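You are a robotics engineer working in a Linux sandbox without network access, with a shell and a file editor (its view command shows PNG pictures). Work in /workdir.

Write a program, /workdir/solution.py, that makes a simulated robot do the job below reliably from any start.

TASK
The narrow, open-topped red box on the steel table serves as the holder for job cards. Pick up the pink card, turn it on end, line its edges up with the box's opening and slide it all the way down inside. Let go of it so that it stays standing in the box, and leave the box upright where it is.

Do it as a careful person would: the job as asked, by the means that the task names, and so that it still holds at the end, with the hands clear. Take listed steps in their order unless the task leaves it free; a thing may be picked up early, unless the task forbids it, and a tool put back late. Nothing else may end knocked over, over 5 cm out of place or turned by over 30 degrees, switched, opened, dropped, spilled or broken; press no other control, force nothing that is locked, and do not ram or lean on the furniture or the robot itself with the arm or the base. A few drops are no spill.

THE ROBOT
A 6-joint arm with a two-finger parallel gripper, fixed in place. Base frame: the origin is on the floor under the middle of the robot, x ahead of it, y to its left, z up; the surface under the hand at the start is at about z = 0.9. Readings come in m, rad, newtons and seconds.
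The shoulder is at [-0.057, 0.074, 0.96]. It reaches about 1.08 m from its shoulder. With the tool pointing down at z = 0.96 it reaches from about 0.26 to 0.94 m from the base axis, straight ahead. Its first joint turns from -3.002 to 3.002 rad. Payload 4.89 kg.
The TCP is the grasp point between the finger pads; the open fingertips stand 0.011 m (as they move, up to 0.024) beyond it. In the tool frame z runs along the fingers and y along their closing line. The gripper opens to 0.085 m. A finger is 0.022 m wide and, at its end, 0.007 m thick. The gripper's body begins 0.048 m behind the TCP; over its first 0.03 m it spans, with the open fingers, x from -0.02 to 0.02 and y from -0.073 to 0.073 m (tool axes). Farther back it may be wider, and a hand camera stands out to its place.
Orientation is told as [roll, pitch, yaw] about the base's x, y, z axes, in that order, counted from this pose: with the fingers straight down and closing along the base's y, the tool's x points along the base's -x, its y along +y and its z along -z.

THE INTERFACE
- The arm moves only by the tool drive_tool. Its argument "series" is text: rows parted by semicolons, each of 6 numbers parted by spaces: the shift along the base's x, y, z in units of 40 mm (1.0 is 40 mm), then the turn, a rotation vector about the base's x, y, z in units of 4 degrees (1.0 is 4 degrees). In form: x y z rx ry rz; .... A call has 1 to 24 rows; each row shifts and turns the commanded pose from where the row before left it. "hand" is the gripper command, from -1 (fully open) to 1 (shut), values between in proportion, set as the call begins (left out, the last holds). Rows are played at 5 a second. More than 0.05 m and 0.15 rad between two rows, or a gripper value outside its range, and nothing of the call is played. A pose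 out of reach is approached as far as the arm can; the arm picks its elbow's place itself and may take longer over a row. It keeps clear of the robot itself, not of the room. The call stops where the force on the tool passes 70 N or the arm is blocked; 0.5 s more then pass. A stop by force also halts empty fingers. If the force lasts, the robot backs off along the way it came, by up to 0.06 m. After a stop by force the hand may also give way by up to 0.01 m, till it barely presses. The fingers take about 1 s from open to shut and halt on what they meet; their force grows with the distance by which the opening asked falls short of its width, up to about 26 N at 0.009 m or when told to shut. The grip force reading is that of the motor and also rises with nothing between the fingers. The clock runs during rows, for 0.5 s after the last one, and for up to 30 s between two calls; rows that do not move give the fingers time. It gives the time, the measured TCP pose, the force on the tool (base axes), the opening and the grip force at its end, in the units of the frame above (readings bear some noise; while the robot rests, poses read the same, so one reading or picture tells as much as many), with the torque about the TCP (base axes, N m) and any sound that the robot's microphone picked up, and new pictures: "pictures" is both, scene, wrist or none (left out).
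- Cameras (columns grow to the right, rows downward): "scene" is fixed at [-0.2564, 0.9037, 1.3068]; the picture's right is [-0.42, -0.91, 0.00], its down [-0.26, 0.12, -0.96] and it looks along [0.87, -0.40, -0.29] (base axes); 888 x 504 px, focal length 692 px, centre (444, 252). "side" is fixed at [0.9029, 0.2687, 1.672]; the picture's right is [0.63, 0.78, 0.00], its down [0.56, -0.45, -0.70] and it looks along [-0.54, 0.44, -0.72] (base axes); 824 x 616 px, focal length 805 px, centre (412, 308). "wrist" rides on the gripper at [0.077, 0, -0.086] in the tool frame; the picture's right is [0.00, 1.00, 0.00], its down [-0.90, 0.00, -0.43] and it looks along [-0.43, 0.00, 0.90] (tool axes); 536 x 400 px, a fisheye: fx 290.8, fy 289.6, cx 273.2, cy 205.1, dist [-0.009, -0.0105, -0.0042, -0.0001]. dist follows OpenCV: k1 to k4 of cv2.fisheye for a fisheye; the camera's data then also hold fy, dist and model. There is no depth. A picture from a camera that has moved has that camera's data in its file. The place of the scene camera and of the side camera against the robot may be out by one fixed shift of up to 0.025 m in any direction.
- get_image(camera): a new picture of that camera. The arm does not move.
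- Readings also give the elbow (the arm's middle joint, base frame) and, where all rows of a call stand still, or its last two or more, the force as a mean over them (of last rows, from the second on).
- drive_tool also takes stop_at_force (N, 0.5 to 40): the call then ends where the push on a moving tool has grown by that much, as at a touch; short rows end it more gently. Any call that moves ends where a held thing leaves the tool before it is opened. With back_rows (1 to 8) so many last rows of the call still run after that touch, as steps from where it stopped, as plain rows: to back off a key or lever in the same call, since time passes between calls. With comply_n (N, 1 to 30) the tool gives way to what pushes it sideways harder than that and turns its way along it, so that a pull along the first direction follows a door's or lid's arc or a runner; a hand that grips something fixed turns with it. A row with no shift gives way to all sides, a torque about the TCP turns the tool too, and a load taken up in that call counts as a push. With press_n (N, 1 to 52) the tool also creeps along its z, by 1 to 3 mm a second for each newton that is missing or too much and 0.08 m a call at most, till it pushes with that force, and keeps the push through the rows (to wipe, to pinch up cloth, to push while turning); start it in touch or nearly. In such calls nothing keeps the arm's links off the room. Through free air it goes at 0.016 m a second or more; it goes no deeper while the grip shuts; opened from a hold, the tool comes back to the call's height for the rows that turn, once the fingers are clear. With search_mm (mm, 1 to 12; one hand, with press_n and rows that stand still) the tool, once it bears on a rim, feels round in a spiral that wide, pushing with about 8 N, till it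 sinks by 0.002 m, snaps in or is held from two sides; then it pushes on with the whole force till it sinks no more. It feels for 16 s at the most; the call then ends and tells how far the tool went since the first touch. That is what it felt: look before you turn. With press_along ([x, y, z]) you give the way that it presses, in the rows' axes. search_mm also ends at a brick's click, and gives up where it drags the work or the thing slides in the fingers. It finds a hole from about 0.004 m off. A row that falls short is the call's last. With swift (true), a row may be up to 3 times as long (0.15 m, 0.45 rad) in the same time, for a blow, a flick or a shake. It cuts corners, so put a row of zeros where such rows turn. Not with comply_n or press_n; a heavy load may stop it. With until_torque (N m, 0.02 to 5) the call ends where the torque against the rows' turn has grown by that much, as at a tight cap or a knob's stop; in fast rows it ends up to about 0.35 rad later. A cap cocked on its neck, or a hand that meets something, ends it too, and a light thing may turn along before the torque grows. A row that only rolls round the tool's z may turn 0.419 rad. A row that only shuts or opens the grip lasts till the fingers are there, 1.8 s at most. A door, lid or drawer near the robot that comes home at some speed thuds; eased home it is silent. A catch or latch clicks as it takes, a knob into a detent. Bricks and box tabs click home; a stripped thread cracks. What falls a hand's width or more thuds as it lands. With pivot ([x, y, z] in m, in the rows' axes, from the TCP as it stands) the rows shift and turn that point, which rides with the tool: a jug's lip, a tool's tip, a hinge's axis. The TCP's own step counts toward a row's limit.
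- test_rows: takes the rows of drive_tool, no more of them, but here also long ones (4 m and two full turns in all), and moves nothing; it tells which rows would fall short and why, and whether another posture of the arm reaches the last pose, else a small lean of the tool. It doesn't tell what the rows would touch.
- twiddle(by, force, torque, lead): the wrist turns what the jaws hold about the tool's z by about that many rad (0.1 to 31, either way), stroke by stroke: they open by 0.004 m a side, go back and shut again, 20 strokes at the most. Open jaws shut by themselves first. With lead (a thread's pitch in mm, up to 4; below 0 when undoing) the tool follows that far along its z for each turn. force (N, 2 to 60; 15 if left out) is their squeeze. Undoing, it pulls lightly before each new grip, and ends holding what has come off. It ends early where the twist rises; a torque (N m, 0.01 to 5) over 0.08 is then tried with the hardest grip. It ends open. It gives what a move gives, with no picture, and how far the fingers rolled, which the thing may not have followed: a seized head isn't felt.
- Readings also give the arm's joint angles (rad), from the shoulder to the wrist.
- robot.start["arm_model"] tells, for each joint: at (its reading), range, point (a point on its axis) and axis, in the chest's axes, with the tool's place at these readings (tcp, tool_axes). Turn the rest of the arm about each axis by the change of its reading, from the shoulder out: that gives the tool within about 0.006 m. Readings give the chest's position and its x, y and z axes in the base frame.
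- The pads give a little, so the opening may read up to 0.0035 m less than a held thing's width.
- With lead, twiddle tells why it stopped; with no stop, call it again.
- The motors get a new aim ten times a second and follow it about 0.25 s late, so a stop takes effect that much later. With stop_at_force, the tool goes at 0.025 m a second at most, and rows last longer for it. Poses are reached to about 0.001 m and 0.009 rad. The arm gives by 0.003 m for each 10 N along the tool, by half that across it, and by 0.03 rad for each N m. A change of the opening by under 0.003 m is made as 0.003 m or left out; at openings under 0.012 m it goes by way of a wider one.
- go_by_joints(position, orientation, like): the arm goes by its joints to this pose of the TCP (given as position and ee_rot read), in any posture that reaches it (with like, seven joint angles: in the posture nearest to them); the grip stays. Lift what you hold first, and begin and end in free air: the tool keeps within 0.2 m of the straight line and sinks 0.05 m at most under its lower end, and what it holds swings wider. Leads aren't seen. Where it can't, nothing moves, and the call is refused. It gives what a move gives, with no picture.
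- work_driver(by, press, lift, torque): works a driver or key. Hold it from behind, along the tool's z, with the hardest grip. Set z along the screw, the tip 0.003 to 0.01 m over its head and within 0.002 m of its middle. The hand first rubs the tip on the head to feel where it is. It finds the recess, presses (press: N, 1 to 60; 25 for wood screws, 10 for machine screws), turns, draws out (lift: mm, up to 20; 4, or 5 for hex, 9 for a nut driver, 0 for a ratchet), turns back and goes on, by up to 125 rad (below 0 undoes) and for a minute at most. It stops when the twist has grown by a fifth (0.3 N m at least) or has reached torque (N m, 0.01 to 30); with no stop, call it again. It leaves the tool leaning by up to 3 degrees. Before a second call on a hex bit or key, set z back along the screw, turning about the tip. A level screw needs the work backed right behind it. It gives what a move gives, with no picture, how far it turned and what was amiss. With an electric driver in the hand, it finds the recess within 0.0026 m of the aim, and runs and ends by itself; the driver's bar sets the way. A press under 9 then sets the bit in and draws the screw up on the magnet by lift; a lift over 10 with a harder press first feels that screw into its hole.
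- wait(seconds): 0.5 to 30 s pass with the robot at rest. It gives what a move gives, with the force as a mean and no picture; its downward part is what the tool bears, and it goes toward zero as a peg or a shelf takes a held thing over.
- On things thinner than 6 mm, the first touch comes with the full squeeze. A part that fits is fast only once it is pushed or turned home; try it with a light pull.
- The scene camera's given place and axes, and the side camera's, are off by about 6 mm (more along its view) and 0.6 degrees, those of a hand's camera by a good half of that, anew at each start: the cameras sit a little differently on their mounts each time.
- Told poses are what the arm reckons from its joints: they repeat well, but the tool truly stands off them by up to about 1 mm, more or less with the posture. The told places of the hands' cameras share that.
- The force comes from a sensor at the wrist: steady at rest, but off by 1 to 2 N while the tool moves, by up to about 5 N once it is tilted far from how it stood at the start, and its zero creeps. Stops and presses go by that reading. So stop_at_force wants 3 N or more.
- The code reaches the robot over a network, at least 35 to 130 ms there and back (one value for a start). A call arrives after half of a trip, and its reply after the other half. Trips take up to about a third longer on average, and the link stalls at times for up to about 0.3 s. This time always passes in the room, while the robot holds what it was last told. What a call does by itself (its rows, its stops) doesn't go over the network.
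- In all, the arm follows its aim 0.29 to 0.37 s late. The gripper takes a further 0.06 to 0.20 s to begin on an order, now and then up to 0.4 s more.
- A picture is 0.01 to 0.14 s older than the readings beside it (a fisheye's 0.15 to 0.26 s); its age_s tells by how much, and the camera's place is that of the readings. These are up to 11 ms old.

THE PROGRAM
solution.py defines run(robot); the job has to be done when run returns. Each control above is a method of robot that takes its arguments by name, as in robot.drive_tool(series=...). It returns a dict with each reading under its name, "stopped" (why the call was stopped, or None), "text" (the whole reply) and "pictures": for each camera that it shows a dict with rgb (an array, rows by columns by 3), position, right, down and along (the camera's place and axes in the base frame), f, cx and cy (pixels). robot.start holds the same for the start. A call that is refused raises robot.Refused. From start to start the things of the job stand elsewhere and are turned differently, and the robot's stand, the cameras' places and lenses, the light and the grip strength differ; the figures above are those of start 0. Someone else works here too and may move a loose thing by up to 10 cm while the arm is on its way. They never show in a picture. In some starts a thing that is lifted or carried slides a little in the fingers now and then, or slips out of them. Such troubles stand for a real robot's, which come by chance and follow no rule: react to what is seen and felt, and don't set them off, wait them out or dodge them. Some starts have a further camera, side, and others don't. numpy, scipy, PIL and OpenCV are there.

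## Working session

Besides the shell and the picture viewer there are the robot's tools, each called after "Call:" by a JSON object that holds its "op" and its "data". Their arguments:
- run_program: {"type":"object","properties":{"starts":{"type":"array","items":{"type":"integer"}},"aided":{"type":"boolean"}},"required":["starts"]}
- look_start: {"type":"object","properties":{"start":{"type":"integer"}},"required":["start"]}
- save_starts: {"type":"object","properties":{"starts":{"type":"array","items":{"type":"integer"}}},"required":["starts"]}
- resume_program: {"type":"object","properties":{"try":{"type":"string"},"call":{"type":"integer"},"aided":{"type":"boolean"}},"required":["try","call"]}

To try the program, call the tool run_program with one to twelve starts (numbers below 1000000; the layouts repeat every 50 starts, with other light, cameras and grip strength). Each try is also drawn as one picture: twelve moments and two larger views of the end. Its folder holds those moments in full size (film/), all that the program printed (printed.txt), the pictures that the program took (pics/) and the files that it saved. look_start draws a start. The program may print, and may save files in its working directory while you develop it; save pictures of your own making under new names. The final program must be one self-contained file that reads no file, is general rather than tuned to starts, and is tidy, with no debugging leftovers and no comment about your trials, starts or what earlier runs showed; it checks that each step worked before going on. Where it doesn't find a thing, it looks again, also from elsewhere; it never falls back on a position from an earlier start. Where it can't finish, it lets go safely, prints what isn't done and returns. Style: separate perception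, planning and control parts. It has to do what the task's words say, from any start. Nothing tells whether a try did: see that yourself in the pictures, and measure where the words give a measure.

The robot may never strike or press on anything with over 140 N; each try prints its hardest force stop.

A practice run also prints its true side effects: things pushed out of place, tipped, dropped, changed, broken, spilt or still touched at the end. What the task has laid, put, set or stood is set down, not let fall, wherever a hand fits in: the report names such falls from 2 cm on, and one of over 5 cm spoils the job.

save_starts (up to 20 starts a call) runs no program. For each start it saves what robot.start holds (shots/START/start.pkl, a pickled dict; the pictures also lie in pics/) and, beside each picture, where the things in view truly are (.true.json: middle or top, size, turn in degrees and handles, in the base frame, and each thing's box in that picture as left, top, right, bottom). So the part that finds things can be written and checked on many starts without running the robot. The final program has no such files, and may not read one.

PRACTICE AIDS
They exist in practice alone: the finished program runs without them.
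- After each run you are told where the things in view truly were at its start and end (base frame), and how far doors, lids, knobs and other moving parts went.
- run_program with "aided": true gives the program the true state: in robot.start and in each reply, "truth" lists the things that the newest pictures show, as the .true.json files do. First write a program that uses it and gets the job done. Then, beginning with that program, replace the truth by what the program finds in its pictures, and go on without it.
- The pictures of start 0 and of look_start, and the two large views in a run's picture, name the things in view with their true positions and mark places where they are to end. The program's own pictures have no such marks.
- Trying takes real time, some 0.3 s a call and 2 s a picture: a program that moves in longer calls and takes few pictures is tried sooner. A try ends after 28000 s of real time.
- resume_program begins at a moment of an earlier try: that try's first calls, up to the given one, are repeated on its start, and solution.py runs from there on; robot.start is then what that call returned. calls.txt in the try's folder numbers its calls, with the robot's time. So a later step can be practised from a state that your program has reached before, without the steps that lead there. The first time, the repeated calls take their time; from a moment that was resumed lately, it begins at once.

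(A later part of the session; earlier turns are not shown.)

```bash
cd /workdir && cat src/a_geometry.py src/c_planning.py
```

```text
"""Stand the pink job card on end in the red box.

The card is too thin to be pinched off the table, so the fingertips slide it part way over the
table's edge. There it is taken by its faces, turned on end, lined up with the box's opening,
lowered until it meets the box's floor, and let go leaning lightly towards one long wall.

Parts: geometry, perception, planning, control. Units are m, rad, N and s, in the base frame.
"""
import contextlib
import itertools
from typing import NamedTuple

import cv2
import numpy as np
from scipy import ndimage, optimize
from scipy.spatial.transform import Rotation

# ======================================================================================
# Geometry
# ======================================================================================

UP = np.array([0.0, 0.0, 1.0])
TOOL_DOWN = np.diag([-1.0, 1.0, -1.0])
TABLE_Z = 0.9
FULL_OPENING = 0.085
CAMERA_PLACE = np.array([0.077, 0.0, -0.086])   # in the tool frame

CARD_HALF = np.array([0.0635, 0.038, 0.001])    # along, across, through
BOX_HALF = np.array([0.070, 0.033, 0.039])
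RIM_HALF = np.array([0.066, 0.0268])            # outer outline of its pale rim
RIM_HEIGHT = 0.079
FLOOR_HEIGHT = 0.003
FILL_HEIGHT = 0.05                              # what is lower in the box can't be seen


def unit(vector):
    return vector / np.linalg.norm(vector, axis=-1, keepdims=True)


def turn(axis, angle):
    return Rotation.from_rotvec(np.asarray(axis, float) * angle).as_matrix()


def wrap(angle, period=2 * np.pi):
    return (angle + period / 2) % period - period / 2


def lattice(*axes):
    """All combinations of the given coordinates, one to a row."""
    return np.array(list(itertools.product(*axes)), float)


class Pose(NamedTuple):
    """A place and a matrix whose columns are the axes. A card's x runs along it, its z through
    it; a box's origin is under its middle; the table edge's x points in over the table."""
    p: np.ndarray
    R: np.ndarray

    @staticmethod
    def flat(x, y, yaw, z=0.0):
        return Pose(np.array([x, y, z], float), turn(UP, yaw))

    @property
    def yaw(self):
        return np.arctan2(self.R[1, 0], self.R[0, 0])

    def __matmul__(self, other):
        return Pose(self.p + self.R @ other.p, self.R @ other.R)

    def inverse(self):
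        return Pose(-self.R.T @ self.p, self.R.T)

    def to_base(self, points):
        return np.asarray(points) @ self.R.T + self.p

    def to_local(self, points):
        return (np.asarray(points) - self.p) @ self.R

    def shifted(self, shift):
        return Pose(self.p + shift, self.R)

    def turn_to(self, other):
        return Rotation.from_matrix(other.R @ self.R.T).as_rotvec()

    def towards(self, other, share):
        return Pose(self.p + share * (other.p - self.p), turn(self.turn_to(other), share) @ self.R)

    def nearest_twin(self, other):
        """This pose or the same turned half round its z, whichever points more like the other."""
        return self if self.R[:, 0] @ other.R[:, 0] >= 0 else self @ Pose.flat(0, 0, np.pi)


def apart(first, second):
    """About how far the points of a card-sized thing move from one pose to the other."""
    return np.linalg.norm(first.p - second.p) + 0.07 * np.linalg.norm(first.turn_to(second))


def fingertip_reach(opening):
    """How far the fingertips stand beyond the TCP."""
    return np.interp(opening, [0.0, 0.043, 0.056, FULL_OPENING], [0.024, 0.0223, 0.020, 0.011])


def card_in_box(box, heading, side, lean, shift, height):
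    """The pose of the card with the middle of its lower end at a shift (along, towards 'side')
    from the box's middle and a height over the table."""
    along = turn(UP, heading) @ box.R[:, 0]
    wall = side * box.R[:, 1]
    up = np.cos(lean) * UP + np.sin(lean) * unit(wall - (wall @ along) * along)
    foot = box.p + shift[0] * box.R[:, 0] + shift[1] * wall + height * UP
    return Pose(foot + CARD_HALF[0] * up, np.column_stack([-up, along, np.cross(along, up)]))
# ======================================================================================
# Planning
# ======================================================================================

SLIDE_OPENING = 0.056
APPROACH_OPENING = 0.018    # narrow, so that a finger can't pass under the table's top
REGRASP_OPENING = 0.028
RELEASE_OPENING = 0.045
SLANTS = np.radians([32, 42, 52, 62])
PRESS_OFFSET = 0.02         # the fingertips press this far in from the card's middle
MIDDLE_INSIDE = 0.016       # the overhanging card's middle stays this far on the table
GRIP_DEPTH = 0.0125         # the TCP lies this far from the card's end
GRIP_LIFT = 0.0015          # the jaws meet this far above the lying card's middle
HOVER = 0.06                # the fingertips wait this far over the card
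TRAVEL_MARGIN = 0.035
JOINT_WEIGHTS = np.array([1.5, 1.5, 1.2, 1.0, 1.0, 0.5])
LOW_THINGS = 0.03           # the arm's links keep this much more above the table


class Arm:
    """Kinematics of the six joints, with the elbow up and the wrist unflipped."""

    def __init__(self, start):
        model = start["arm_model"]
        moving = [k for k, axis in enumerate(model["axis"]) if np.any(axis)]
        point, axis = np.array(model["point"])[moving], np.array(model["axis"])[moving]
        self.moving = moving
        self.limits = np.array(model["range"])[moving]
        self.base = np.array(start["chest position"]) + point[0]
        self.upper = np.linalg.norm(np.cross(point[2] - point[1], axis[1]))
        self.fore = np.linalg.norm(np.cross(point[3] - point[2], axis[1]))
        self.upper_aside, self.fore_aside, self.wrist_aside = (point[[1, 2, 4]] - point[0]) @ axis[1]
        self.wrist = (point[4] - point[5]) @ axis[4]
        self.hand = (np.array(model["tcp"]) - point[4]) @ axis[5]

    def forward(self, joints):
        """For rows of joint angles: TCP places, tool axes, and links as (from, to, radius)."""
        q = np.atleast_2d(joints).T[..., None]
        ahead = np.cos(q[0]) * [1, 0, 0] + np.sin(q[0]) * [0, 1, 0]
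        left = np.cross(UP, ahead)
        elbow = self.base + self.upper * (np.sin(q[1]) * ahead + np.cos(q[1]) * UP)
        cuff = elbow + self.fore * (np.sin(q[1] + q[2]) * ahead + np.cos(q[1] + q[2]) * UP)
        pitch = q[1] + q[2] - q[3]
        link = np.cos(pitch) * ahead - np.sin(pitch) * UP
        knee = cuff + self.wrist_aside * left
        z = np.cos(q[4]) * left + np.sin(q[4]) * np.cross(left, link)
        x = -np.cos(q[5]) * link - np.sin(q[5]) * np.cross(z, link)
        base = np.broadcast_to(self.base, ahead.shape)
        links = [(base - 0.2 * UP, base + 0.02 * UP, 0.08),
                 (base, base + (self.upper_aside + 0.02) * left, 0.065),
                 (base + self.upper_aside * left, elbow + self.upper_aside * left, 0.06),
                 (elbow + self.fore_aside * left, cuff + self.fore_aside * left, 0.045),
                 (cuff - 0.02 * left, cuff + 0.03 * left, 0.045),
                 (knee - 0.03 * link, knee + self.wrist * link, 0.05)]
        return knee + self.wrist * link + self.hand * z, np.stack([x, np.cross(z, x), z], -1), links

    def pose(self, joints):
        places, axes, _ = self.forward(joints)
        return Pose(places[0], axes[0])

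    def solve(self, pose):
        """Joint angles for a pose, away from the joints' ends and the singularities, or None."""
        x, _, z = pose.R.T
        wrist = pose.p - self.hand * z - self.base
        radius = np.hypot(*wrist[:2])
        if radius < 2 * self.wrist_aside:
            return None
        q0 = np.arctan2(wrist[1], wrist[0]) - np.arcsin(self.wrist_aside / radius)
        ahead, left, _ = turn(UP, q0).T
        q4 = np.arccos(np.clip(z @ left, -1, 1))
        pitch = np.arctan2(-z @ ahead, -z[2])
        link = np.cos(pitch) * ahead - np.sin(pitch) * UP
        q5 = np.arctan2(np.cross(x, link) @ z, -link @ x)
        cuff = wrist - self.wrist * link
        out, up = cuff @ ahead, cuff[2]
        bend = (out ** 2 + up ** 2 - self.upper ** 2 - self.fore ** 2) / (2 * self.upper * self.fore)
        q2 = np.arccos(np.clip(bend, -1, 1))
        q1 = np.arctan2(out, up) - np.arctan2(self.fore * np.sin(q2), self.upper + self.fore * bend)
        q3 = wrap(q1 + q2 - pitch - self.limits[3].mean()) + self.limits[3].mean()
        joints = np.array([q0, q1, q2, q3, q4, q5])
        return joints if self.leeway(joints) > 0 else None

    def leeway(self, joints):
        """How far joint angles lie from the joints' ends, the singularities and a folded arm."""
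        q0, q1, q2, q3, q4, _ = joints.T
        ends = (np.ptp(self.limits, axis=1) / 2 - np.abs(joints - self.limits.mean(1))).min(-1)
        backmost = np.interp(q0, [0.2, 0.4], [-0.5, -0.23])
        folded = np.interp(q3, [-0.2, 0.0, 0.15, 0.38, 0.53, 0.63], [1.7, 1.9, 2.2, 2.55, 2.7, 2.76])
        return np.minimum.reduce([ends - 0.08, q1 - backmost, q2 - 0.22, q4 - 0.3, folded - q4])

    def solve_path(self, poses):
        """Joint angles for poses that the arm can follow without a jump, or None."""
        path = []
        for pose in poses:
            joints = self.solve(pose)
            if joints is None or (path and np.abs(joints - path[-1]).max() > 2.0):
                return None
            path.append(joints)


def hand_spheres(opening):
    """The hand, its camera and the last link as rows of (x, y, z, radius) in the tool frame."""
    tip = fingertip_reach(opening)
    finger = [(x, opening / 2 + 0.004, tip - 0.005, 0.005) for x in (-0.007, 0.007)]
    finger += [(0, opening / 2 + 0.006, tip - 0.02, 0.012),
               (0, opening / 2 + 0.012, tip - 0.045, 0.02),
               (0, 0.03 + 0.3 * opening, -0.052, 0.02)]
    body = [(0, 0, -0.085, 0.04), (0, 0, -0.12, 0.042), (0, 0, -0.16, 0.045), (0, 0, -0.2, 0.045),
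            (0, 0, -0.26, 0.05), (0.083, 0, -0.099, 0.023), (0.055, 0, -0.115, 0.015),
            (-0.047, 0, -0.082, 0.022)]
    return np.vstack([finger, np.array(finger) * [1, -1, 1, 1], body])


def block_distance(points, pose, half):
    outside = np.abs(pose.to_local(points)) - half
    return np.linalg.norm(np.maximum(outside, 0), axis=-1) + np.minimum(outside.max(-1), 0)


def segment_distance(points, start, end):
    """Distances from points (n, k, 3) to the segments (n, 3)."""
    span, offset = (end - start)[:, None], points - start[:, None]
    share = np.clip((offset * span).sum(-1) / (span ** 2).sum(-1), 0, 1)
    return np.linalg.norm(offset - share[..., None] * span, axis=-1)


class Space(NamedTuple):
    """The arm among the known things. 'grip' is the held card's pose in the tool frame, 'card'
    that of the free card; what is None isn't there or isn't known yet."""
    arm: Arm
    opening: float
    edge: Pose = None
    box: Pose = None
    card: Pose = None
    grip: Pose = None

    def depth(self, points):
        """How far in over the table the points lie; without an edge, from the robot's front."""
        return (self.edge or Pose.flat(0.15, 0.0, 0.0)).to_local(points)[..., 0]

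    def free_depth(self):
        """The table is taken as free of tall things only a little farther in than the job's own."""
        return max([0.5] + [self.depth(thing.p) + 0.11 for thing in (self.box, self.card) if thing])

    def table_distance(self, points):
        above = points[..., 2] - TABLE_Z
        if self.edge is None:
            return above
        outside = -self.depth(points)
        corner = np.hypot(np.maximum(above, 0), np.maximum(outside, 0))
        return corner + np.minimum(np.maximum(above, outside), 0)

    def rooms(self, joints, table=True):
        """For rows of joint angles: the room to the things around, and to the robot itself."""
        places, axes, links = self.arm.forward(joints)
        spheres = hand_spheres(self.opening)
        if self.grip is not None:
            face = lattice(np.linspace(-1, 1, 5), [-1, 0, 1], [0]) * CARD_HALF
            spheres = np.vstack([spheres, np.column_stack([self.grip.to_base(face),
                                                           np.full(len(face), 0.003)])])
        points = np.einsum("nij,kj->nki", axes, spheres[:, :3]) + places[:, None]
        radii = spheres[:, 3]
        own = np.min([(segment_distance(points, start, end) - radii).min(1) - radius
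                      for start, end, radius in links[:-1]], 0)
        stand = block_distance(points, Pose(self.arm.base - 0.6 * UP, np.eye(3)), [0.2, 0.2, 0.45])
        for start, end, radius in links[3:]:
            shares = np.linspace(0, 1, 5)[:, None]
            points = np.hstack([points, start[:, None] + shares * (end - start)[:, None]])
            radii = np.append(radii, np.full(5, radius))
        room = self.table_distance(points) if table else np.ones(points.shape[:2])
        room[:, len(spheres):] -= LOW_THINGS
        room = np.minimum(room, self.free_depth() + TRAVEL_MARGIN - self.depth(points))
        if self.box is not None:
            room = np.minimum(room, block_distance(points, self.box.shifted(BOX_HALF[2] * UP), BOX_HALF))
        if self.card is not None:
            room = np.minimum(room, block_distance(points, self.card, CARD_HALF))
        return (room - radii).min(1), np.minimum(own - 0.016, stand.min(1) - 0.05)

    def clearance(self, joints, table=True):
        """The room to the things around; -1 where the arm meets itself."""
        around, own = self.rooms(joints, table)
        return np.where(own > 0, around, -1.0)

    def follow(self, poses, margin, table=True):
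        """Joint angles for the poses if all are in reach and clear by the margin, else None."""
        path = self.arm.solve_path(poses)
        return path if path is not None and self.clearance(path, table).min() >= margin else None


def joint_distance(a, b):
    return np.linalg.norm((a - b) * JOINT_WEIGHTS, axis=-1)


def subdivide(waypoints, step=0.1):
    pieces = [np.linspace(a, b, int(np.abs(b - a).sum() / step) + 2)[1:]
              for a, b in zip(waypoints, waypoints[1:])]
    return np.vstack(pieces)


def exposure(space, joints):
    """For rows of joint angles, a cost for holding the card high, or near or off the table's edge."""
    if space.grip is None:
        return np.zeros(len(joints))
    places, axes, _ = space.arm.forward(joints)
    middles = places + axes @ space.grip.p
    return 30 * np.maximum(0.15 - space.depth(middles), 0) + 8 * (middles[:, 2] - TABLE_Z)


def plan_route(space, start, goal):
    """A clear joint path from start to goal, or None. The straight one is bent, by a few sine waves
    to each joint, until it keeps its margins, which may be smaller near a tight start or goal."""
    share, orders = np.linspace(0, 1, 60)[:, None], np.arange(1, 7)
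    straight, waves = start + share * (goal - start), np.sin(np.pi * share * orders)
    length = max(joint_distance(start, goal), 0.3)
    tension = 2.2 * np.outer(orders, JOINT_WEIGHTS).ravel() / np.sqrt(length)

    def rooms(joints):
        return np.column_stack([*space.rooms(joints), 0.1 * space.arm.leeway(joints)])
< truncated lines 329-371 >
...])[0].as_matrix()
        for axes in lean @ rolls:
            joints = space.arm.solve(Pose(target - distance * line, axes) @ to_tool)
            if joints is not None:
                askew = 0.0 if facing is None else 1.0 + axes[:, 1] @ facing
                options.append((joint_distance(joints, start) + strain(joints)
                                + 2 * rank / len(lines) + 8 * askew, *joints))
    if not options:
        return []
    costs, joints = np.array(options)[:, 0], np.array(options)[:, 1:]
    joints = joints[np.argsort(costs + exposure(space, joints))]
    return joints[space.clearance(joints) >= TRAVEL_MARGIN]


def sight_lines(*tilts):
    """Directions that lean from straight down by each of the tilts, all the way round."""
    return [turn(UP, azimuth) @ [np.sin(tilt), 0.0, -np.cos(tilt)] for tilt in tilts
            for azimuth in (np.arange(0, 2 * np.pi, np.pi / 6) if tilt else [0.0])]


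def strain(joints):
    """A cost that grows as the elbow straightens or the wrist nears a singularity."""
    joints = np.atleast_2d(joints)
    return (4 * np.maximum(0.7 - joints[:, 2], 0)
            + 4 * np.maximum(np.abs(joints[:, 4] - np.pi / 2) - 0.9, 0)).max()


def grip_for(slant, depth=GRIP_DEPTH):
    """The card's pose in the tool frame when its end is gripped with the fingers slanting across
    it. Its x points to the free end; with that end down, the hand's camera is below the hand."""
    along = np.array([np.sin(slant), 0.0, np.cos(slant)])
    across = np.array([np.cos(slant), 0.0, -np.sin(slant)])
    return Pose((CARD_HALF[0] - depth) * along - 0.008 * across,
                np.column_stack([along, across, np.cross(along, across)]))


class Insertion(NamedTuple):
    cost: float
    poses: list         # tool poses from over the opening down to the box's floor
    retreat: list
    card: Pose          # where the card is at the last of the poses
    joints: np.ndarray


# Ways into the box: a cost, the card's heading against the long walls, its lean at the rim and at
# the floor, and how far its lower end then stands from the middle towards the wall that it leans
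# to. Lean and heading give reach, but leave the card less upright.
WAYS_IN = [(0.0, 0.0, 0.07, 0.07, 0.016), (0.6, 0.0, 0.3, 0.07, 0.016), (1.2, 0.0, 0.35, 0.14, 0.014),
           (2.5, 0.0, 0.45, 0.2, 0.011), (5.0, 0.25, 0.35, 0.17, 0.002), (9.0, 0.42, 0.3, 0.17, -0.005)]


def plan_insertions(space, box, grip):
    """For each end of the box that the hand can come from, the way in that leaves the card most
    upright and the arm most at ease."""
    options = []
    for side, way, shift in itertools.product((1, -1), WAYS_IN, (0, 0.012, -0.012)):
        cost, heading, first, last, aside = way
        stages = [(first, 0.0, RIM_HEIGHT + 0.03), (first, 0.0, RIM_HEIGHT),
                  ((first + 3 * last) / 4, aside / 2, RIM_HEIGHT / 2), (last, aside, FLOOR_HEIGHT)]
        options += [(cost + 80 * abs(shift), side, signed, shift, stages) for signed in {heading, -heading}]
    options.sort(key=lambda option: option[0])
    holding = space._replace(box=box, card=None, grip=None, opening=0.0)
    opened = holding._replace(opening=RELEASE_OPENING)
    best, to_tool = {}, grip.inverse()
    for (cost, side, heading, shift, stages), end in itertools.product(options, (0, np.pi)):
        if end in best and cost >= best[end].cost:
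            continue
        cards = [card_in_box(box, end + heading, side, lean, (shift, aside), height)
                 for lean, aside, height in stages]
        poses = [card @ to_tool for card in cards]
        joints = holding.follow(poses, 0.005)
        back = poses[-1].shifted(-0.05 * poses[-1].R[:, 2])
        retreat = [back, back.shifted(0.04 * UP - 0.03 * unit((back.p - space.arm.base) * [1, 1, 0]))]
        if joints is None or opened.follow([poses[-1], *retreat], 0.0) is None:
            continue
        wrist = poses[-1].p - space.arm.hand * poses[-1].R[:, 2]
        cost += strain(joints) + 5 * max(space.depth(wrist) - space.depth(box.p), 0.0)
        if end not in best or cost < best[end].cost:
            best[end] = Insertion(cost, poses, retreat, cards[-1], joints)
    return list(best.values())


def viewpoints(arm, insertion):
    """Joint angles on the way to the opening; from the first, the hand's camera sees the whole box."""
    hover = insertion.poses[0]
    backwards = hover.R[:, 2] / hover.R[2, 2] * [1, 1, 0]
    solved = (arm.solve(hover.shifted(distance * backwards)) for distance in (0.075, 0.04, 0.0))
    return [joints for joints in solved if joints is not None]


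def insertion_cost(insertion, start):
    return insertion.cost + 0.6 * joint_distance(start, insertion.joints[0])


class Pick(NamedTuple):
    cost: float
    card: Pose          # lying over the edge, its x pointing in over the table
    slant: float
    side: int


def gripped_pose(card, side, grip):
    """The tool pose that holds the lying card with this grip, coming from one side or the other."""
    face = Pose(card.p + GRIP_LIFT * UP, card.R @ np.diag([1.0, side, side]))
    return face @ grip.inverse()


def edge_waypoints(edge, tool):
    """From a gripping pose at the edge: the pose before it, the one above that, and the lift."""
    before = tool.shifted(-0.035 * tool.R[:, 2] - 0.025 * edge.R[:, 0])
    return before, before.shifted(0.07 * UP), tool.shifted(0.075 * UP)


def grasp_joints(space, card, side, grip):
    """The joint path that takes the overhanging card in this way; None if it can't be done."""
    tool = gripped_pose(card, side, grip)
    before, above, lifted = edge_waypoints(space.edge, tool)
    joints = space._replace(opening=APPROACH_OPENING, card=None, grip=None).follow(
        [above, before, tool, lifted], 0.006)
    if joints is None or space._replace(card=None, grip=grip).clearance(joints, False).min() < 0.015:
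        return None
    return joints


def plan_picks(space, card):
    """Places at the edge and grips that suit both the taking and the box, the best first."""
    edge, here = space.edge, space.edge.to_local(card.p)[1]
    picks = []
    for slant in SLANTS:
        grip = grip_for(slant)
        insertions = plan_insertions(space, space.box, grip)
        for side, approach, shift in itertools.product(
                (1, -1), np.radians([30, 38, 42, 46]), np.arange(-0.9, 0.901, 0.03)):
            skew = slant - approach
            if not insertions or abs(skew) > 0.4:
                continue
            target = edge @ Pose.flat(MIDDLE_INSIDE, here + shift, side * skew, CARD_HALF[2])
            leeway = [target @ Pose.flat(0.0, 0.012 * k, 0.04 * k) for k in (0, -1, 1)]
            paths = list(itertools.takewhile(
                lambda path: path is not None, (grasp_joints(space, pose, side, grip) for pose in leeway)))
            if len(paths) == len(leeway):
                cost = (min(insertion_cost(insertion, paths[0][-1]) for insertion in insertions)
                        + strain(paths[0]) + 2 * abs(shift) + 2 * abs(skew) + abs(slant - 0.7))
                picks.append(Pick(cost, target, slant, side))
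    return sorted(picks, key=lambda pick: pick.cost)


def plan_regrasp(space, card):
    """For a card that is propped on the box: a grip on a free end, and the tool's poses before
    taking it, at it and lifted; or None."""
    opened, options = space._replace(opening=REGRASP_OPENING, card=None), []
    for slant, depth, x, y in itertools.product(SLANTS, (GRIP_DEPTH, 0.003), (1, -1), (1, -1)):
        grip = grip_for(slant, depth)
        tool = Pose(card.p, card.R * [x, y, x * y]) @ grip.inverse()
        poses = [tool.shifted(-0.055 * tool.R[:, 2]), tool, tool.shifted((RIM_HEIGHT + 0.03) * UP)]
        joints = opened.follow(poses, 0.002)
        for insertion in [] if joints is None else plan_insertions(space, space.box, grip):
            options.append((insertion_cost(insertion, joints[-1]) + strain(joints) - 100 * depth,
                            (grip, poses)))
    return min(options, key=lambda option: option[0])[1] if options else None


class Slide(NamedTuple):
    cost: float
    hold: Pose          # the pressing tool in the card's frame
    cards: list         # the poses that the card is taken through


def pressing_pose(offset, yaw, tilt=0.0):
    """The tool, in the card's frame, with its fingertips on the card's face."""
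    axes = turn(UP, yaw) @ turn([0, 1, 0], tilt) @ TOOL_DOWN
    tips = np.array([offset, 0.0, CARD_HALF[2] + 0.011 * abs(np.sin(tilt))])
    return Pose(tips - fingertip_reach(SLIDE_OPENING) * axes[:, 2], axes)


def sweep(poses, shift=0.02, angle=0.25):
    """The poses with more put in between, at most a shift and an angle apart."""
    dense = [poses[0]]
    for a, b in zip(poses, poses[1:]):
        count = int(max(np.linalg.norm(b.p - a.p) / shift, np.linalg.norm(a.turn_to(b)) / angle)) + 1
        dense += [a.towards(b, k / count) for k in range(1, count + 1)]
    return dense


def rate_way(space, table, cards):
    """A cost for sliding the card through these poses; infinite if it would meet the box. Turning
    on the spot costs more than turning on the way, as the fingertips slip more easily then."""
    stops = np.column_stack([[card.p[:2] for card in cards], np.unwrap([card.yaw for card in cards])])
    legs = np.diff(stops, axis=0)
    lengths = np.linalg.norm(legs * [1, 1, 0.08], axis=1)
    on_the_spot = np.maximum(np.abs(legs[:, 2]) - 10 * np.hypot(legs[:, 0], legs[:, 1]), 0)
    steps = np.vstack([np.linspace(a, b, int(length / 0.015) + 2)
                       for a, b, length in zip(stops, stops[1:], lengths)])
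    face = lattice(np.linspace(-1, 1, 9), np.linspace(-1, 1, 6), [0]) * (CARD_HALF + 0.008)
    points = np.einsum("nij,kj->nki", Rotation.from_rotvec(np.outer(steps[:, 2], UP)).as_matrix(), face)
    points += np.column_stack([steps[:, :2], np.full(len(steps), TABLE_Z)])[:, None]
    room = block_distance(points * [1, 1, 0], space.box.shifted(-TABLE_Z * UP), BOX_HALF + [0, 0, 1]).min(1)
    if room.min() < min(0.012, room[0] - 0.002):
        return np.inf
    clutter = (table.clutter_at(points) * (space.depth(points) > 0.03)).mean(1)
    return 3 * lengths.sum() + 0.8 * on_the_spot.sum() + 3 * clutter.sum()


def can_drag(space, cards, hold):
    """Whether the arm can keep this hold through the poses, with its fingertips over the table."""
    tools = [pose @ hold for pose in sweep(cards, 0.03)]
    tips = lattice([-0.011, 0.011], [-0.035, 0.035], [fingertip_reach(SLIDE_OPENING)])
    if min(space.depth(tool.to_base(tips)).min() for tool in tools) < 0.003:
        return False
    bare = space._replace(opening=SLIDE_OPENING, grip=None)
    ends = [pose.shifted(HOVER * UP) for pose in (tools[0], tools[-1])]
    path = bare.arm.solve_path([ends[0], *tools, ends[1]])
    return path is not None and bare._replace(card=None).clearance(path, False).min() >= 0.008


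def view_is_blocked(space, card, tool):
    """Whether the box hides some of the lying card from the hand's camera."""
    points = card.to_base(lattice([-1, 0, 1], [-1, 0, 1], [0]) * CARD_HALF)
    return hidden_by_box(tool.to_base(CAMERA_PLACE), space.box, points).any()


def usable_holds(space, card, holds, stalls):
    """The holds that can be taken on the card, those with a clear view of it first. After each slide
    that stalled, another one leads."""
    holds = [hold for hold in holds if can_drag(space, [card], hold)]
    holds.sort(key=lambda hold: view_is_blocked(space, card, card @ hold))
    first = stalls % max(len(holds), 1)
    return holds[first:] + holds[:first]


def plan_slide(space, table, card, target, stalls):
    """A way to slide the card to the target, clear of the box and round other things, or None."""
    edge = space.edge
    holds = [pressing_pose(PRESS_OFFSET, quarter * np.pi / 2) for quarter in (0, 2, 1, 3)]
    holds = [hold for hold in holds if can_drag(space, [target], hold)]
    depth, along, _ = edge.to_local(card.p)
    goal_along, ways = edge.to_local(target.p)[1], []
    for start in (card, card @ Pose.flat(0, 0, np.pi)):
        usable = usable_holds(space, start, holds, stalls)
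        if not usable:
            continue
        if depth < 0.05 and start.R[:, 0] @ target.R[:, 0] > 0.95 and abs(goal_along - along) < 0.05:
            ways.append((0.0, [start, target], usable))
        for lane, aside, turned in itertools.product(
                (0.06, 0.1, 0.16, 0.24, 0.32), (0.0, 0.07, -0.07, 0.14, -0.14),
                [(0, 0, 1), (0, 1, 1), (0.5, 0.5, 1)]):
            stops = [(max(depth, lane), along + aside), (lane, along + aside), (lane, goal_along)]
            cards = [Pose(edge.to_base([*stop, CARD_HALF[2]]), start.towards(target, share).R)
                     for stop, share in zip(stops, turned)]
            ways.append((2 * lane, [start, *cards, target], usable))
    rated = [(cost + rate_way(space, table, cards), cards, usable) for cost, cards, usable in ways]
    for cost, cards, usable in sorted(rated, key=lambda entry: entry[0])[:35]:
        for hold in usable if np.isfinite(cost) else []:
            if can_drag(space, cards, hold):
                return Slide(cost, hold, cards)
    return None


def plan_fetch(space, table, card, stalls):
    """A short straight slide, with the hand leaning if need be, that brings an awkwardly lying card
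    nearer to the middle of the arm's reach; or None."""
    goal = space.arm.base + 0.62 * unit((card.p - space.arm.base) * [1, 1, 0])
    goal = goal + max(0.15 - space.depth(goal), 0.0) * space.edge.R[:, 0]
    ways = []
    for length, bearing in itertools.product((0.07, 0.15), np.arange(16) * np.pi / 8):
        cards = [card, card.shifted(length * turn(UP, bearing)[:, 0])]
        if space.depth(cards[1].p) > 0.07:
            ways.append((rate_way(space, table, cards) + 10 * np.linalg.norm((goal - cards[1].p)[:2]), cards))
    holds = [pressing_pose(0.0, yaw, tilt) for tilt in (0.0, 0.3, -0.3, 0.55, -0.55, 0.75, -0.75)
             for yaw in np.arange(12) * np.pi / 6]
    holds = usable_holds(space, card, holds, stalls)
    for cost, cards in sorted(ways, key=lambda entry: entry[0])[:12]:
        for hold in holds if np.isfinite(cost) else []:
            if can_drag(space, cards, hold):
                return Slide(cost, hold, cards)
    return None


def plan_approach(space, table, card, stalls):
    """The pick and the slide to it that cost least together; without one, a fetch and no pick."""
    options = []
    for pick in plan_picks(space, card)[:40]:
        if len(options) == 10 or options and pick.cost > options[0][0].cost + 1.5:
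            break
        slide = plan_slide(space, table, card, pick.card, stalls)
        if slide:
            options.append((pick, slide))
    if options:
        return min(options, key=lambda option: option[0].cost + option[1].cost)
    return None, plan_fetch(space, table, card, stalls)
```

```bash
cd /workdir && cat src/b_perception.py src/b2_perception.py
```

```text
# ======================================================================================
# Perception
# ======================================================================================

class View:
    """One picture with its camera model. For the wrist camera the hand is masked out."""

    def __init__(self, picture, shift=0.0, tool=None, opening=0.0):
        self.rgb = np.asarray(picture["rgb"], np.float32)
        axes = np.column_stack([picture["right"], picture["down"], picture["along"]])
        self.pose = Pose(np.asarray(picture["position"], float) + shift, axes)
        self.focal = np.array([picture["f"], picture.get("fy", picture["f"])])
        self.centre = np.array([picture["cx"], picture["cy"]]) - 0.5
        self.dist = picture.get("dist")
        self.usable = np.ones(self.rgb.shape[:2], np.float32)
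        if tool is not None:
            self._mask_hand(tool, opening)

    def project(self, points):
        """Pixels of the points, and whether they lie in the lens's field."""
        local = self.pose.to_local(points)
        radius = np.hypot(local[..., 0], local[..., 1]) + 1e-9
        angle = np.arctan2(radius, local[..., 2])
        if self.dist is None:
            bent = np.tan(np.minimum(angle, 1.4))
        else:
            bent = angle * np.polyval([*self.dist[::-1], 1.0], np.minimum(angle, 1.4) ** 2)
        return self.centre + self.focal * local[..., :2] * (bent / radius)[..., None], angle < 1.0

    def ray(self, pixel):
        """Direction of a pixel; the fisheye's small distortion is left out."""
        flat = (np.asarray(pixel, float) - self.centre) / self.focal
        radius = np.linalg.norm(flat) + 1e-9
        angle = np.arctan(radius) if self.dist is None else radius
        return self.pose.R @ np.append(flat / radius * np.sin(angle), np.cos(angle))

    def sample(self, points, image=None):
        """Values of the picture (or of a map made from it) at a 2-D array of points, and where
        they are seen."""
        pixels, in_field = self.project(points)
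        pixels = pixels.astype(np.float32)
        values = cv2.remap(self.rgb if image is None else image, pixels, None, cv2.INTER_LINEAR)
        return values, in_field & (cv2.remap(self.usable, pixels, None, cv2.INTER_LINEAR) > 0.99)

    def mask(self, points):
        """Leave out what lies behind the convex body that the points span."""
        pixels, _ = self.project(points)
        cv2.fillConvexPoly(self.usable, cv2.convexHull(pixels.astype(np.int32)), 0.0)

    def _mask_hand(self, tool, opening):
        inner, tip = opening / 2, fingertip_reach(opening)
        finger = lattice([-0.012, 0.012], [inner, inner + 0.016], [tip - 0.04, tip])
        linkage = np.vstack([
            lattice([-0.02, 0.02], [inner - 0.003, inner + 0.031], [tip - 0.042]),
            lattice([-0.02, 0.02], [0.005, 0.06], [-0.08])])
        palm = lattice([-0.025, 0.025], [0.0, 0.04], [-0.08, -0.05])
        for part, side in itertools.product((finger, linkage, palm), (1, -1)):
            self.mask(tool.to_base(part * [1, side, 1]))
        self.usable = cv2.erode(self.usable, np.ones((7, 7), np.uint8))


class Patch(NamedTuple):
    """A square raster on the x-y plane of a pose; columns run along x and rows along y."""
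    plane: Pose
    half: float
    cell: float

    @property
    def ticks(self):
        count = int(round(self.half / self.cell))
        return np.arange(-count, count + 1) * self.cell

    def points(self):
        x, y = np.meshgrid(self.ticks, self.ticks)
        return self.plane.to_base(np.stack([x, y, np.zeros_like(x)], -1))

    def read(self, raster, points):
        """Values of the raster at the points; zero off the patch."""
        cells = (self.plane.to_local(points) - self.ticks[0]) / self.cell
        return ndimage.map_coordinates(raster, [cells[..., 1], cells[..., 0]], order=0)


class Sighting(NamedTuple):
    pose: Pose
    support: float      # share of the visible outline that the picture bears out
    visible: float      # share of the outline in view
    scale: float        # seen size over true size


def ramp(values, low, high):
    return np.clip((values - low) / (high - low), 0.0, 1.0)


def magenta(rgb):
    """Above zero for pink, about zero for grey, white and beige."""
    logs = np.log(rgb + 8.0)
    return logs[..., 0] + logs[..., 2] - 2 * logs[..., 1]


def is_pink(rgb):
    """Pink under any usual light, or burnt out to white."""
    red, green, blue = np.moveaxis(rgb, -1, 0)
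    tinted = (magenta(rgb) > 0.05) & (red > 1.02 * green) & (blue > 0.88 * green)
    return (tinted & (red < 1.7 * green)) | (rgb.min(-1) > 240)


def paleness(rgb):
    """High for the card, low for the dark top and the red box."""
    return np.log(rgb[..., 1:].min(-1) + 20.0) + 2 * np.clip(magenta(rgb), -0.05, 0.15)


def redness(rgb):
    red, green, blue = np.moveaxis(rgb, -1, 0)
    strong = ramp((red - np.maximum(green, blue)) / (red + 15.0), 0.25, 0.5)
    not_orange = 1.0 - ramp((green - blue) / (red + 15.0), 0.16, 0.26)
    return (strong * not_orange).astype(np.float32)


def strongest_falls(profiles, offsets):
    """For each profile, the offset at which it falls fastest, and by how much it falls there."""
    fall = -ndimage.gaussian_filter1d(profiles, 1.5, axis=1, order=1, mode="nearest")
    peak = np.clip(fall.argmax(1), 1, len(offsets) - 2)
    before, at, after = (fall[np.arange(len(fall)), peak + k] for k in (-1, 0, 1))
    between = 0.5 * (after - before) / np.maximum(2 * at - before - after, 1e-6)
    step = offsets[1] - offsets[0]
    return offsets[peak] + np.clip(between, -1, 1) * step, 4 * at


def robust_solve(matrix, target, weights, tolerance):
    """Damped least squares that gives outliers little say."""
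    solution = np.zeros(matrix.shape[1])
    for width in (4, 2, 1, 1, 1):
        trust = weights / (1 + ((target - matrix @ solution) / (width * tolerance)) ** 2) ** 2
        normal = matrix.T @ (matrix * trust[:, None])
        normal += np.diag(1e-3 * np.diag(normal) + 1e-9)
        solution = np.linalg.solve(normal, matrix.T @ (trust * target))
    return solution


def fit_outline(view, pose, half, brightness, min_fall):
    """Slide, turn and scale a rectangle in its plane until it lies where brightness(colours)
    falls off outwards."""
    spots, normals = [], []
    for axis, side in itertools.product((0, 1), (1, -1)):
        normal, along = side * np.eye(3)[axis], np.eye(3)[1 - axis]
        for offset in np.arange(-half[1 - axis] + 0.006, half[1 - axis] - 0.005, 0.004):
            spots.append(normal * half[axis] + along * offset)
            normals.append(normal)
    spots, normals = np.array(spots), np.array(normals)
    matrix = np.column_stack([normals[:, :2], np.cross(spots, normals)[:, 2],
                              (spots * normals).sum(1)])
    pixel = np.linalg.norm(pose.p - view.pose.p) / view.focal[0]
    tolerance, scale = max(0.0012, 1.5 * pixel), 1.0
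    for reach in (0.010, 0.007, 0.004, 0.004):
        offsets = np.linspace(-1, 1, 25) * max(reach, 5 * pixel)
        colours, seen = view.sample(pose.to_base(
            scale * spots[:, None] + offsets[:, None] * normals[:, None]))
        seen = seen.all(1)
        places, falls = strongest_falls(brightness(colours), offsets)
        weights = seen * ramp(falls, 0.5 * min_fall, 2 * min_fall)
        step = robust_solve(matrix, places, weights, tolerance)
        pose = pose @ Pose.flat(*step[:3])
        scale = float(np.clip(scale + step[3], 0.8, 1.25))
    agree = seen & (falls > min_fall) & (np.abs(places - matrix @ step) < 1.5 * tolerance)
    return Sighting(pose, agree.sum() / max(seen.sum(), 1), seen.mean(), scale)


def fit_card(view, guess):
    """Refine a guess of the card's pose; None if what is there isn't the card."""
    face = lattice(np.linspace(-0.05, 0.05, 11), np.linspace(-0.028, 0.028, 7), [0.0])[None]
    colours, seen = view.sample(guess.to_base(face))
    if seen.mean() < 0.3:
        return None
    colour = np.median(colours[seen], 0)

    def likeness(rgb):
        unlike = np.linalg.norm(rgb - colour, axis=-1) / np.linalg.norm(colour)
        return -np.hypot(unlike, 0.5 * np.minimum(np.abs(magenta(rgb) - magenta(colour)), 0.2))

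    found = fit_outline(view, guess, CARD_HALF, likeness, 0.025)
    colours, seen = view.sample(found.pose.to_base(face))
    plain = (likeness(colours)[seen] > -0.25).mean() if seen.any() else 0.0
    good = is_pink(colour) and plain > 0.7 and found.support > 0.8 and found.visible > 0.4
    return found if good and abs(found.scale - 1) < 0.15 else None


def find_card(view, plane, radius, angles=np.arange(0, np.pi, np.pi / 24)):
    """Search the given plane around its origin for a plain, pale pink patch of the card's size."""
    patch = Patch(plane, radius + 0.09, 0.004)
    colours, seen = view.sample(patch.points(), cv2.GaussianBlur(view.rgb, (0, 0), 0.8))
    if not seen.any():
        return None
    pale = paleness(colours)
    pale = np.where(seen, pale - np.percentile(pale[seen], 40), 0.0).astype(np.float32)

    def mean_over(image, region):
        return cv2.filter2D(image, -1, (region / region.sum()).astype(np.float32))

    kernel_points = Patch(Pose.flat(0, 0, 0), 0.09, patch.cell).points()
    scores = []
    for angle in angles:
        outside = (np.abs(kernel_points @ turn(UP, angle)) - CARD_HALF)[..., :2].max(-1)
        face, ring = outside < -0.002, (outside > 0.002) & (outside < 0.014)
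        mean = mean_over(pale, face)
        spread = np.sqrt(np.maximum(mean_over(pale ** 2, face) - mean ** 2, 0.0))
        scores.append(mean - mean_over(pale, ring) - 0.5 * spread)
    best, best_angle = np.max(scores, 0), angles[np.argmax(scores, 0)]
    x, y = np.meshgrid(patch.ticks, patch.ticks)
    best *= cv2.blur((is_pink(colours) & seen).astype(np.float32), (17, 17)) ** 2
    best[np.hypot(x, y) > radius] = 0.0
    for _ in range(10):
        at = np.unravel_index(best.argmax(), best.shape)
        if best[at] < 0.03:
            break
        found = fit_card(view, plane @ Pose.flat(x[at], y[at], best_angle[at]))
        if found:
            return found
        best[np.hypot(x - x[at], y - y[at]) < 0.03] = 0.0
    return None


def card_plane(point):
    """The plane of the upper face of a card that lies on the table."""
    return Pose.flat(point[0], point[1], 0.0, TABLE_Z + 2 * CARD_HALF[2])


def lying(face):
    """The pose of a lying card's middle, from that of its upper face."""
    return face.shifted(-CARD_HALF[2] * UP)


def box_walls():
    """Points on the box's outer walls: places, normals, areas and how red the print is there."""
    places, normals, areas, reds = [], [], [], []
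    heights = np.arange(0.005, RIM_HEIGHT, 0.0096)
    for axis, side, height in itertools.product((0, 1), (1, -1), heights):
        normal, along = side * np.eye(3)[axis], np.eye(3)[1 - axis]
        taper = ramp(height, 0.045, RIM_HEIGHT) * np.array([0.001, 0.005])
        half, count = BOX_HALF[:2] - taper, (6, 12)[axis]
        upper = height > 0.045
        for share in (np.arange(count) + 0.5) / count * 2 - 1:
            places.append(normal * half[axis] + along * share * half[1 - axis] + height * UP)
            normals.append(unit(normal + UP * upper * (0.03, 0.15)[axis]))
            areas.append(0.0096 * 2 * half[1 - axis] / count)
            reds.append(1.0 if upper else (0.25, 0.65)[axis])
    return np.array(places), np.array(normals), np.array(areas), np.array(reds)


BOX_WALLS = box_walls()


def mask_box(view, box):
    """Leave the box out of a wrist view."""
    view.mask(box.to_base(BOX_WALLS[0] * 1.07))


def box_scores(view, red, guesses):
    """For rows of (x, y, yaw): how much red the box would explain, and how much it should."""
    places, normals, areas, reds = BOX_WALLS
    turns = Rotation.from_rotvec(np.outer(guesses[:, 2], UP)).as_matrix()
    origins = np.column_stack([guesses[:, :2], np.full(len(guesses), TABLE_Z)])
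    points = np.einsum("gij,kj->gki", turns, places) + origins[:, None]
    to_camera = view.pose.p - points
    facing = (np.einsum("gij,kj->gki", turns, normals) * unit(to_camera)).sum(-1)
    values, seen = view.sample(points, red)
    weights = seen * areas * np.maximum(facing, 0) / (to_camera ** 2).sum(-1)
    return (weights * reds * (2 * values - reds)).sum(1), (weights * reds ** 2).sum(1)


def match_box(view, near, radius):
    """The box pose around a point that best explains the red in the picture, and how well."""
    red = cv2.GaussianBlur(redness(view.rgb), (0, 0), 1.0)
    span = np.arange(-radius, radius + 1e-6, 0.015)
    guesses = lattice(span + near[0], span + near[1], np.arange(0, np.pi, np.pi / 12))
    leaders = guesses[np.argsort(-box_scores(view, red, guesses)[0])[:5]]
    for step in (0.006, 0.003, 0.003, 0.0015, 0.0015):
        moves = lattice(*[[-1, 0, 1]] * 3) * [step, step, 16 * step]
        guesses = leaders[:, None] + moves
        scores, expected = box_scores(view, red, guesses.reshape(-1, 3))
        leaders = guesses[np.arange(len(leaders)), scores.reshape(len(leaders), -1).argmax(1)]
    best = scores.argmax()
    quality = scores[best] / (expected[best] + 1e-4)
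    return Pose.flat(*guesses.reshape(-1, 3)[best], TABLE_Z), quality


def spot_boxes(view, reach=1.25):
    """Rough poses of red things on the table that look like the box, with a quality each."""
    blobs = cv2.morphologyEx((redness(view.rgb) * view.usable > 0.5).astype(np.uint8),
                             cv2.MORPH_CLOSE, np.ones((7, 7), np.uint8))
    _, _, stats, middles = cv2.connectedComponentsWithStats(blobs)
    found = []
    for (_, _, width, height, area), middle in zip(stats[1:], middles[1:]):
        ray = view.ray(middle)
        distance = (TABLE_Z + 0.05 - view.pose.p[2]) / min(ray[2], -1e-3)
        place, pixel = view.pose.p + distance * ray, distance / view.focal[0]
        sized = area * pixel ** 2 > 0.0007 and 0.05 < max(width, height) * pixel < 0.24
        if sized and np.hypot(*place[:2]) < reach:
            found.append(match_box(view, place, 0.075))
    return [(pose, quality) for pose, quality in found if quality > 0.55]


def fit_box(view, guess, support=0.8):
    """Refine a guess of the box's pose by its pale rim; None if the rim isn't there."""
    rim = fit_outline(view, guess.shifted(RIM_HEIGHT * UP), RIM_HALF,
                      lambda rgb: np.log(rgb[..., 1] + 10.0), 0.08)
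    good = rim.support > support and rim.visible > 0.6 and abs(rim.scale - 1) < 0.08
    return rim.pose.shifted(-RIM_HEIGHT * UP) if good else None


def find_box(view, near):
    """The box's pose from a close view: its red walls give a guess, its rim the fit."""
    guess, quality = match_box(view, near, 0.135)
    return fit_box(view, guess) if quality > 0.3 else None


def refit_box(views, guess):
    """The median of the box's poses in views where the card may hide some of its rim."""
    fits = [fit_box(view, guess, support=0.6) or find_box(view, guess.p) for view in views]
    fits = [guess.inverse() @ box.nearest_twin(guess) for box in fits if box]
    return guess @ Pose.flat(*np.median([[*fit.p[:2], fit.yaw] for fit in fits], 0)) if fits else guess


def pinkness(view):
    """How surely each pixel shows the card: pink, not red, and paler or pinker than the table."""
    rgb = cv2.GaussianBlur(view.rgb, (0, 0), 0.8)
    table = np.median(rgb[view.usable > 0], 0)
    red, green, blue = np.moveaxis(np.log(rgb + 8.0), -1, 0)
    standing_out = magenta(rgb) - magenta(table) + 0.3 * (green - np.log(table[1] + 8.0))
    pink = np.minimum.reduce([ramp(magenta(rgb), 0.03, 0.11), ramp(standing_out, 0.13, 0.23),
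                              ramp(green - red, -0.7, -0.55), ramp(blue - green, -0.1, -0.03)])
    return cv2.medianBlur(pink.astype(np.float32), 5)


def hidden_by_box(eye, box, points):
    """Whether the box's walls or its filling hide the points from the eye."""
    eye, points = box.to_local(eye), box.to_local(points)
    height = points[..., 2:]
    to_rim = (eye - points) * np.maximum((RIM_HEIGHT - height) / (eye[2] - height), 0)
    inside = [(np.abs(points + share * to_rim)[..., :2] < RIM_HALF + 0.002).all(-1)
              for share in (0.0, 0.33, 0.67, 1.0)]
    return np.any(inside, 0) & ~(np.all(inside, 0) & (height[..., 0] > FILL_HEIGHT))


def find_card_at_box(views, box):
    """The pose of a card that rests anyhow in, on or against the box, or None. It is the one whose
    visible part covers the most pink, and the least else, in all the views."""
    pinks, rng = [pinkness(view) for view in views], np.random.default_rng(0)
    face = lattice(np.linspace(-1, 1, 13), np.linspace(-1, 1, 8), [0.0]) * (CARD_HALF - 0.001)

    def evidence(points):
        """For each view and point: +1 if it looks pink, -1 if not, 0 if it can't be seen."""
        samples = (view.sample(points, pink) for view, pink in zip(views, pinks))
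        return np.array([(2 * values - 1) * (seen & ~hidden_by_box(view.pose.p, box, points))
                         for view, (values, seen) in zip(views, samples)])

    def cover(places, axes):
        """For each view and pose: the pink share of the card, weighted by how squarely it shows."""
        points = np.einsum("nij,kj->nki", axes, face) + places[:, None]
        facing = np.array([np.abs((axes[..., 2] * unit(view.pose.p - places)).sum(1)) for view in views])
        sunk = np.maximum(TABLE_Z - points[..., 2].min(1), 0)
        return facing[..., None] * evidence(points) - 10 * sunk[:, None]

    span = np.arange(-0.18, 0.1801, 0.006)
    cells = box.to_base(lattice(span, span, np.arange(0.003, 0.15, 0.006)).reshape(len(span), -1, 3))
    votes = evidence(cells)
    hull = np.vstack([box.p, cells[(votes.sum(0) > 1.5) & (votes.min(0) > -0.5)]])
    places, axes = rng.choice(hull, 3000), Rotation.random(3000, rng).as_matrix()
    for k, (side, shift) in enumerate(lattice([1, -1], [-0.02, 0.0, 0.02])):
        places[k], axes[k] = card_in_box(box, 0.0, side, 0.14, (shift, 0.014), FLOOR_HEIGHT)
    leaders = np.argsort(-cover(places, axes).sum((0, 2)))[:24]
    places, axes = places[leaders], axes[leaders]
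    for spread in np.geomspace(0.25, 0.015, 24):
        moves = spread * rng.normal(size=(2, len(places), 24, 3)) * (np.arange(24) > 0)[:, None]
        turns = Rotation.from_rotvec(moves[0].reshape(-1, 3)).as_matrix()
        places = (places[:, None] + 0.04 * moves[1]).reshape(-1, 3)
        axes = turns @ np.repeat(axes, 24, 0)
        scores = cover(places, axes).sum((0, 2)).reshape(-1, 24)
        best = (scores.argmax(1) + 24 * np.arange(len(scores)))[np.argsort(-scores.max(1))]
        best = best[:max(len(best) - 1, 4)]
        places, axes = places[best], axes[best]
    shown = cover(places[:1], axes[:1])
    good = shown.sum() > 0.12 * len(face) and shown.sum() > 0.7 * np.abs(shown).sum()
    return Pose(places[0], axes[0]) if good else None


def stands_in(box, card):
    """Whether the card stands on end with its lower edge down in the box."""
    down = -np.sign(card.R[2, 0])
    corners = box.to_local(card.to_base(lattice([down], [-1, 1], [0]) * CARD_HALF))
    return (np.abs(corners[:, :2]) < BOX_HALF[:2] + 0.002).all() and corners[:, 2].max() < 0.02
def off_card(card, points):
    """How far the points lie outside the lying card's outline."""
    return (np.abs(card.to_local(points)) - CARD_HALF)[..., :2].max(-1)


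class TableMap:
    """What pairs of wrist views, taken a short way apart, show at the table's height. Marks on its
    top lie at the same place in both; raised things shift one way and the floor far the other."""

    def __init__(self, middle):
        self.patch = Patch(Pose.flat(*middle[:2], 0.0, TABLE_Z), 0.6, 0.002)
        self.points = self.patch.points()
        self.count, self.matches, self.pale, self.floor, self.clutter = np.zeros(
            (5, *self.points.shape[:2]), np.float32)
        self.usual = 1.0        # how well bare table matches with this camera

    def _blur(self, values, seen, width):
        spread = width / self.patch.cell
        return (cv2.GaussianBlur(values * seen, (0, 0), spread)
                / (cv2.GaussianBlur(seen, (0, 0), spread) + 1e-6))

    def _compare(self, views, points, wanted, fine, coarse):
        """Where both views show the points, how alike their marks are, and the second's brightness."""
        colours, seen = zip(*(view.sample(points) for view in views))
        seen = (seen[0] & seen[1] & wanted).astype(np.float32)
        greys = [np.log(rgb.mean(-1) + 10.0) for rgb in colours]
        a, b = (np.tanh((self._blur(grey, seen, fine) - self._blur(grey, seen, coarse)) / 0.04)
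                for grey in greys)
        match = 2 * self._blur(a * b, seen, coarse) / (self._blur(a * a + b * b, seen, coarse) + 0.15)
        return seen, seen * match, greys[1]

    def add(self, views, card):
        eye = views[0].pose.p
        wanted = np.linalg.norm(self.points - views[1].pose.p, axis=-1) < 0.46
        wanted &= off_card(card, self.points) > 0.006
        seen, match, grey = self._compare(views, self.points, wanted, 0.0012, 0.005)
        self.count += seen
        self.matches += match
        self.pale += seen * (grey - self._blur(grey, seen, 0.04) > 0.3)
        on_floor = eye + (self.points - eye) * eye[2] / (eye[2] - TABLE_Z)
        self.floor += self._compare(views, on_floor, wanted, 0.002, 0.01)[1] > 0.65
        top = (self.count > 0) & (self.floor == 0)
        self.usual = np.percentile(self.matches[top] / self.count[top], 75)
        self._find_clutter()

    def _find_clutter(self):
        """Rate places by the risk of sliding over them: pale things most, then wide raised ones,
        then what wasn't seen. The holes in the top are too small to count."""
        def blobs(marked, cells):
            disc = cv2.getStructuringElement(cv2.MORPH_ELLIPSE, (cells, cells))
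            return cv2.dilate(cv2.morphologyEx(marked.astype(np.float32), cv2.MORPH_OPEN, disc),
                              np.ones((9, 9)))

        matches, count = (cv2.GaussianBlur(values, (0, 0), 3) for values in (self.matches, self.count))
        self.clutter = np.maximum.reduce([10.0 * blobs(self.pale > 0.4 * self.count, 11),
                                          1.5 * blobs(matches < 0.55 * self.usual * count, 23),
                                          0.2 * (self.count == 0)])

    def clutter_at(self, points):
        return self.patch.read(self.clutter, points)

    def rough_edge(self):
        """The line that parts the table from the floor on the robot's side, or None."""
        seen = np.zeros(self.count.shape, bool)
        seen[::3, ::3] = (self.count + self.floor)[::3, ::3] > 0
        is_floor = self.floor[seen] > 0
        is_top = ramp(self.matches[seen] / np.maximum(self.count[seen], 1) / self.usual, 0.27, 0.8)
        step, band, best = 0.005, 8, (0.4, None)
        at = np.arange(2 * band, 300 - band)
        for yaw in np.radians(np.arange(-75, 75.1, 1.0)):
            normal = turn(UP, yaw)[:, 0]
            bins = np.clip(self.points[seen] @ normal / step, 0, 299).astype(int)
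            area, top, floor = (np.append(0, np.bincount(bins, weights, 300).cumsum())
                                for weights in (None, is_top, is_floor))
            inner, outer = ((top[end] - top[end - band]) / (area[end] - area[end - band] + 40)
                            for end in (at + band, at))
            score = (inner - outer) * (floor[at] > max(250, 0.7 * floor[-1]))
            if score.max() > best[0]:
                best = score.max(), Pose.flat(*(normal * step * at[score.argmax()])[:2], yaw, TABLE_Z)
        return best[1]


def fit_edge(views, guess, card):
    """The line near the guess where both views show a step in colour, or None."""
    edge = guess @ Pose.flat(0.01, guess.to_local(views[1].pose.p)[1], 0.0)
    along, offsets = np.arange(-0.24, 0.24, 0.002), np.arange(-0.055, 0.0551, 0.0005)
    points = edge.to_base(lattice(offsets, along, [0.0])).reshape(len(offsets), -1, 3)
    steps = []
    for view in views:
        colours, seen = view.sample(points)
        slope = ndimage.gaussian_filter(np.log(colours + 10.0), (2.5, 2, 0), order=(1, 0, 0))
        slope = np.hypot(slope.mean(-1), 2 * (slope[..., 0] - slope[..., 2]))
        seen = ndimage.minimum_filter(seen & (off_card(card, points) > 0.004), (13, 7))
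        steps.append(seen * slope / (slope + 0.04))
    step = np.minimum(*steps)
    lines = lattice(np.arange(-0.03, 0.0301, 0.0005), np.arange(-0.1, 0.1001, 0.002))
    rows = np.rint((lines[:, :1] - lines[:, 1:] * along - offsets[0]) / 0.0005).astype(int)
    strengths = step[rows, np.arange(len(along))].sum(1)
    best = strengths.argmax()
    if strengths[best] < max(35.0, 2.0 * np.median(strengths)):
        return None
    return edge @ Pose.flat(lines[best, 0], 0.0, lines[best, 1])


def wrist_camera_error(sightings):
    """The wrist camera's sideways error on its mount, from (view, card pose) pairs that show the
    resting card with the camera rolled differently."""
    rows, targets = [np.hstack([0.1 * np.eye(2), np.zeros((2, 2))])], [np.zeros(2)]
    for view, card in sightings:
        ray = card.p - view.pose.p
        onto_table = np.eye(3) - np.outer(ray, UP) / ray[2]
        rows.append(np.hstack([-(onto_table @ view.pose.R)[:2, :2], np.eye(2)]))
        targets.append(card.p[:2])
    error = np.linalg.lstsq(np.vstack(rows), np.concatenate(targets), rcond=None)[0][:2]
    return np.append(error, 0.0)
```

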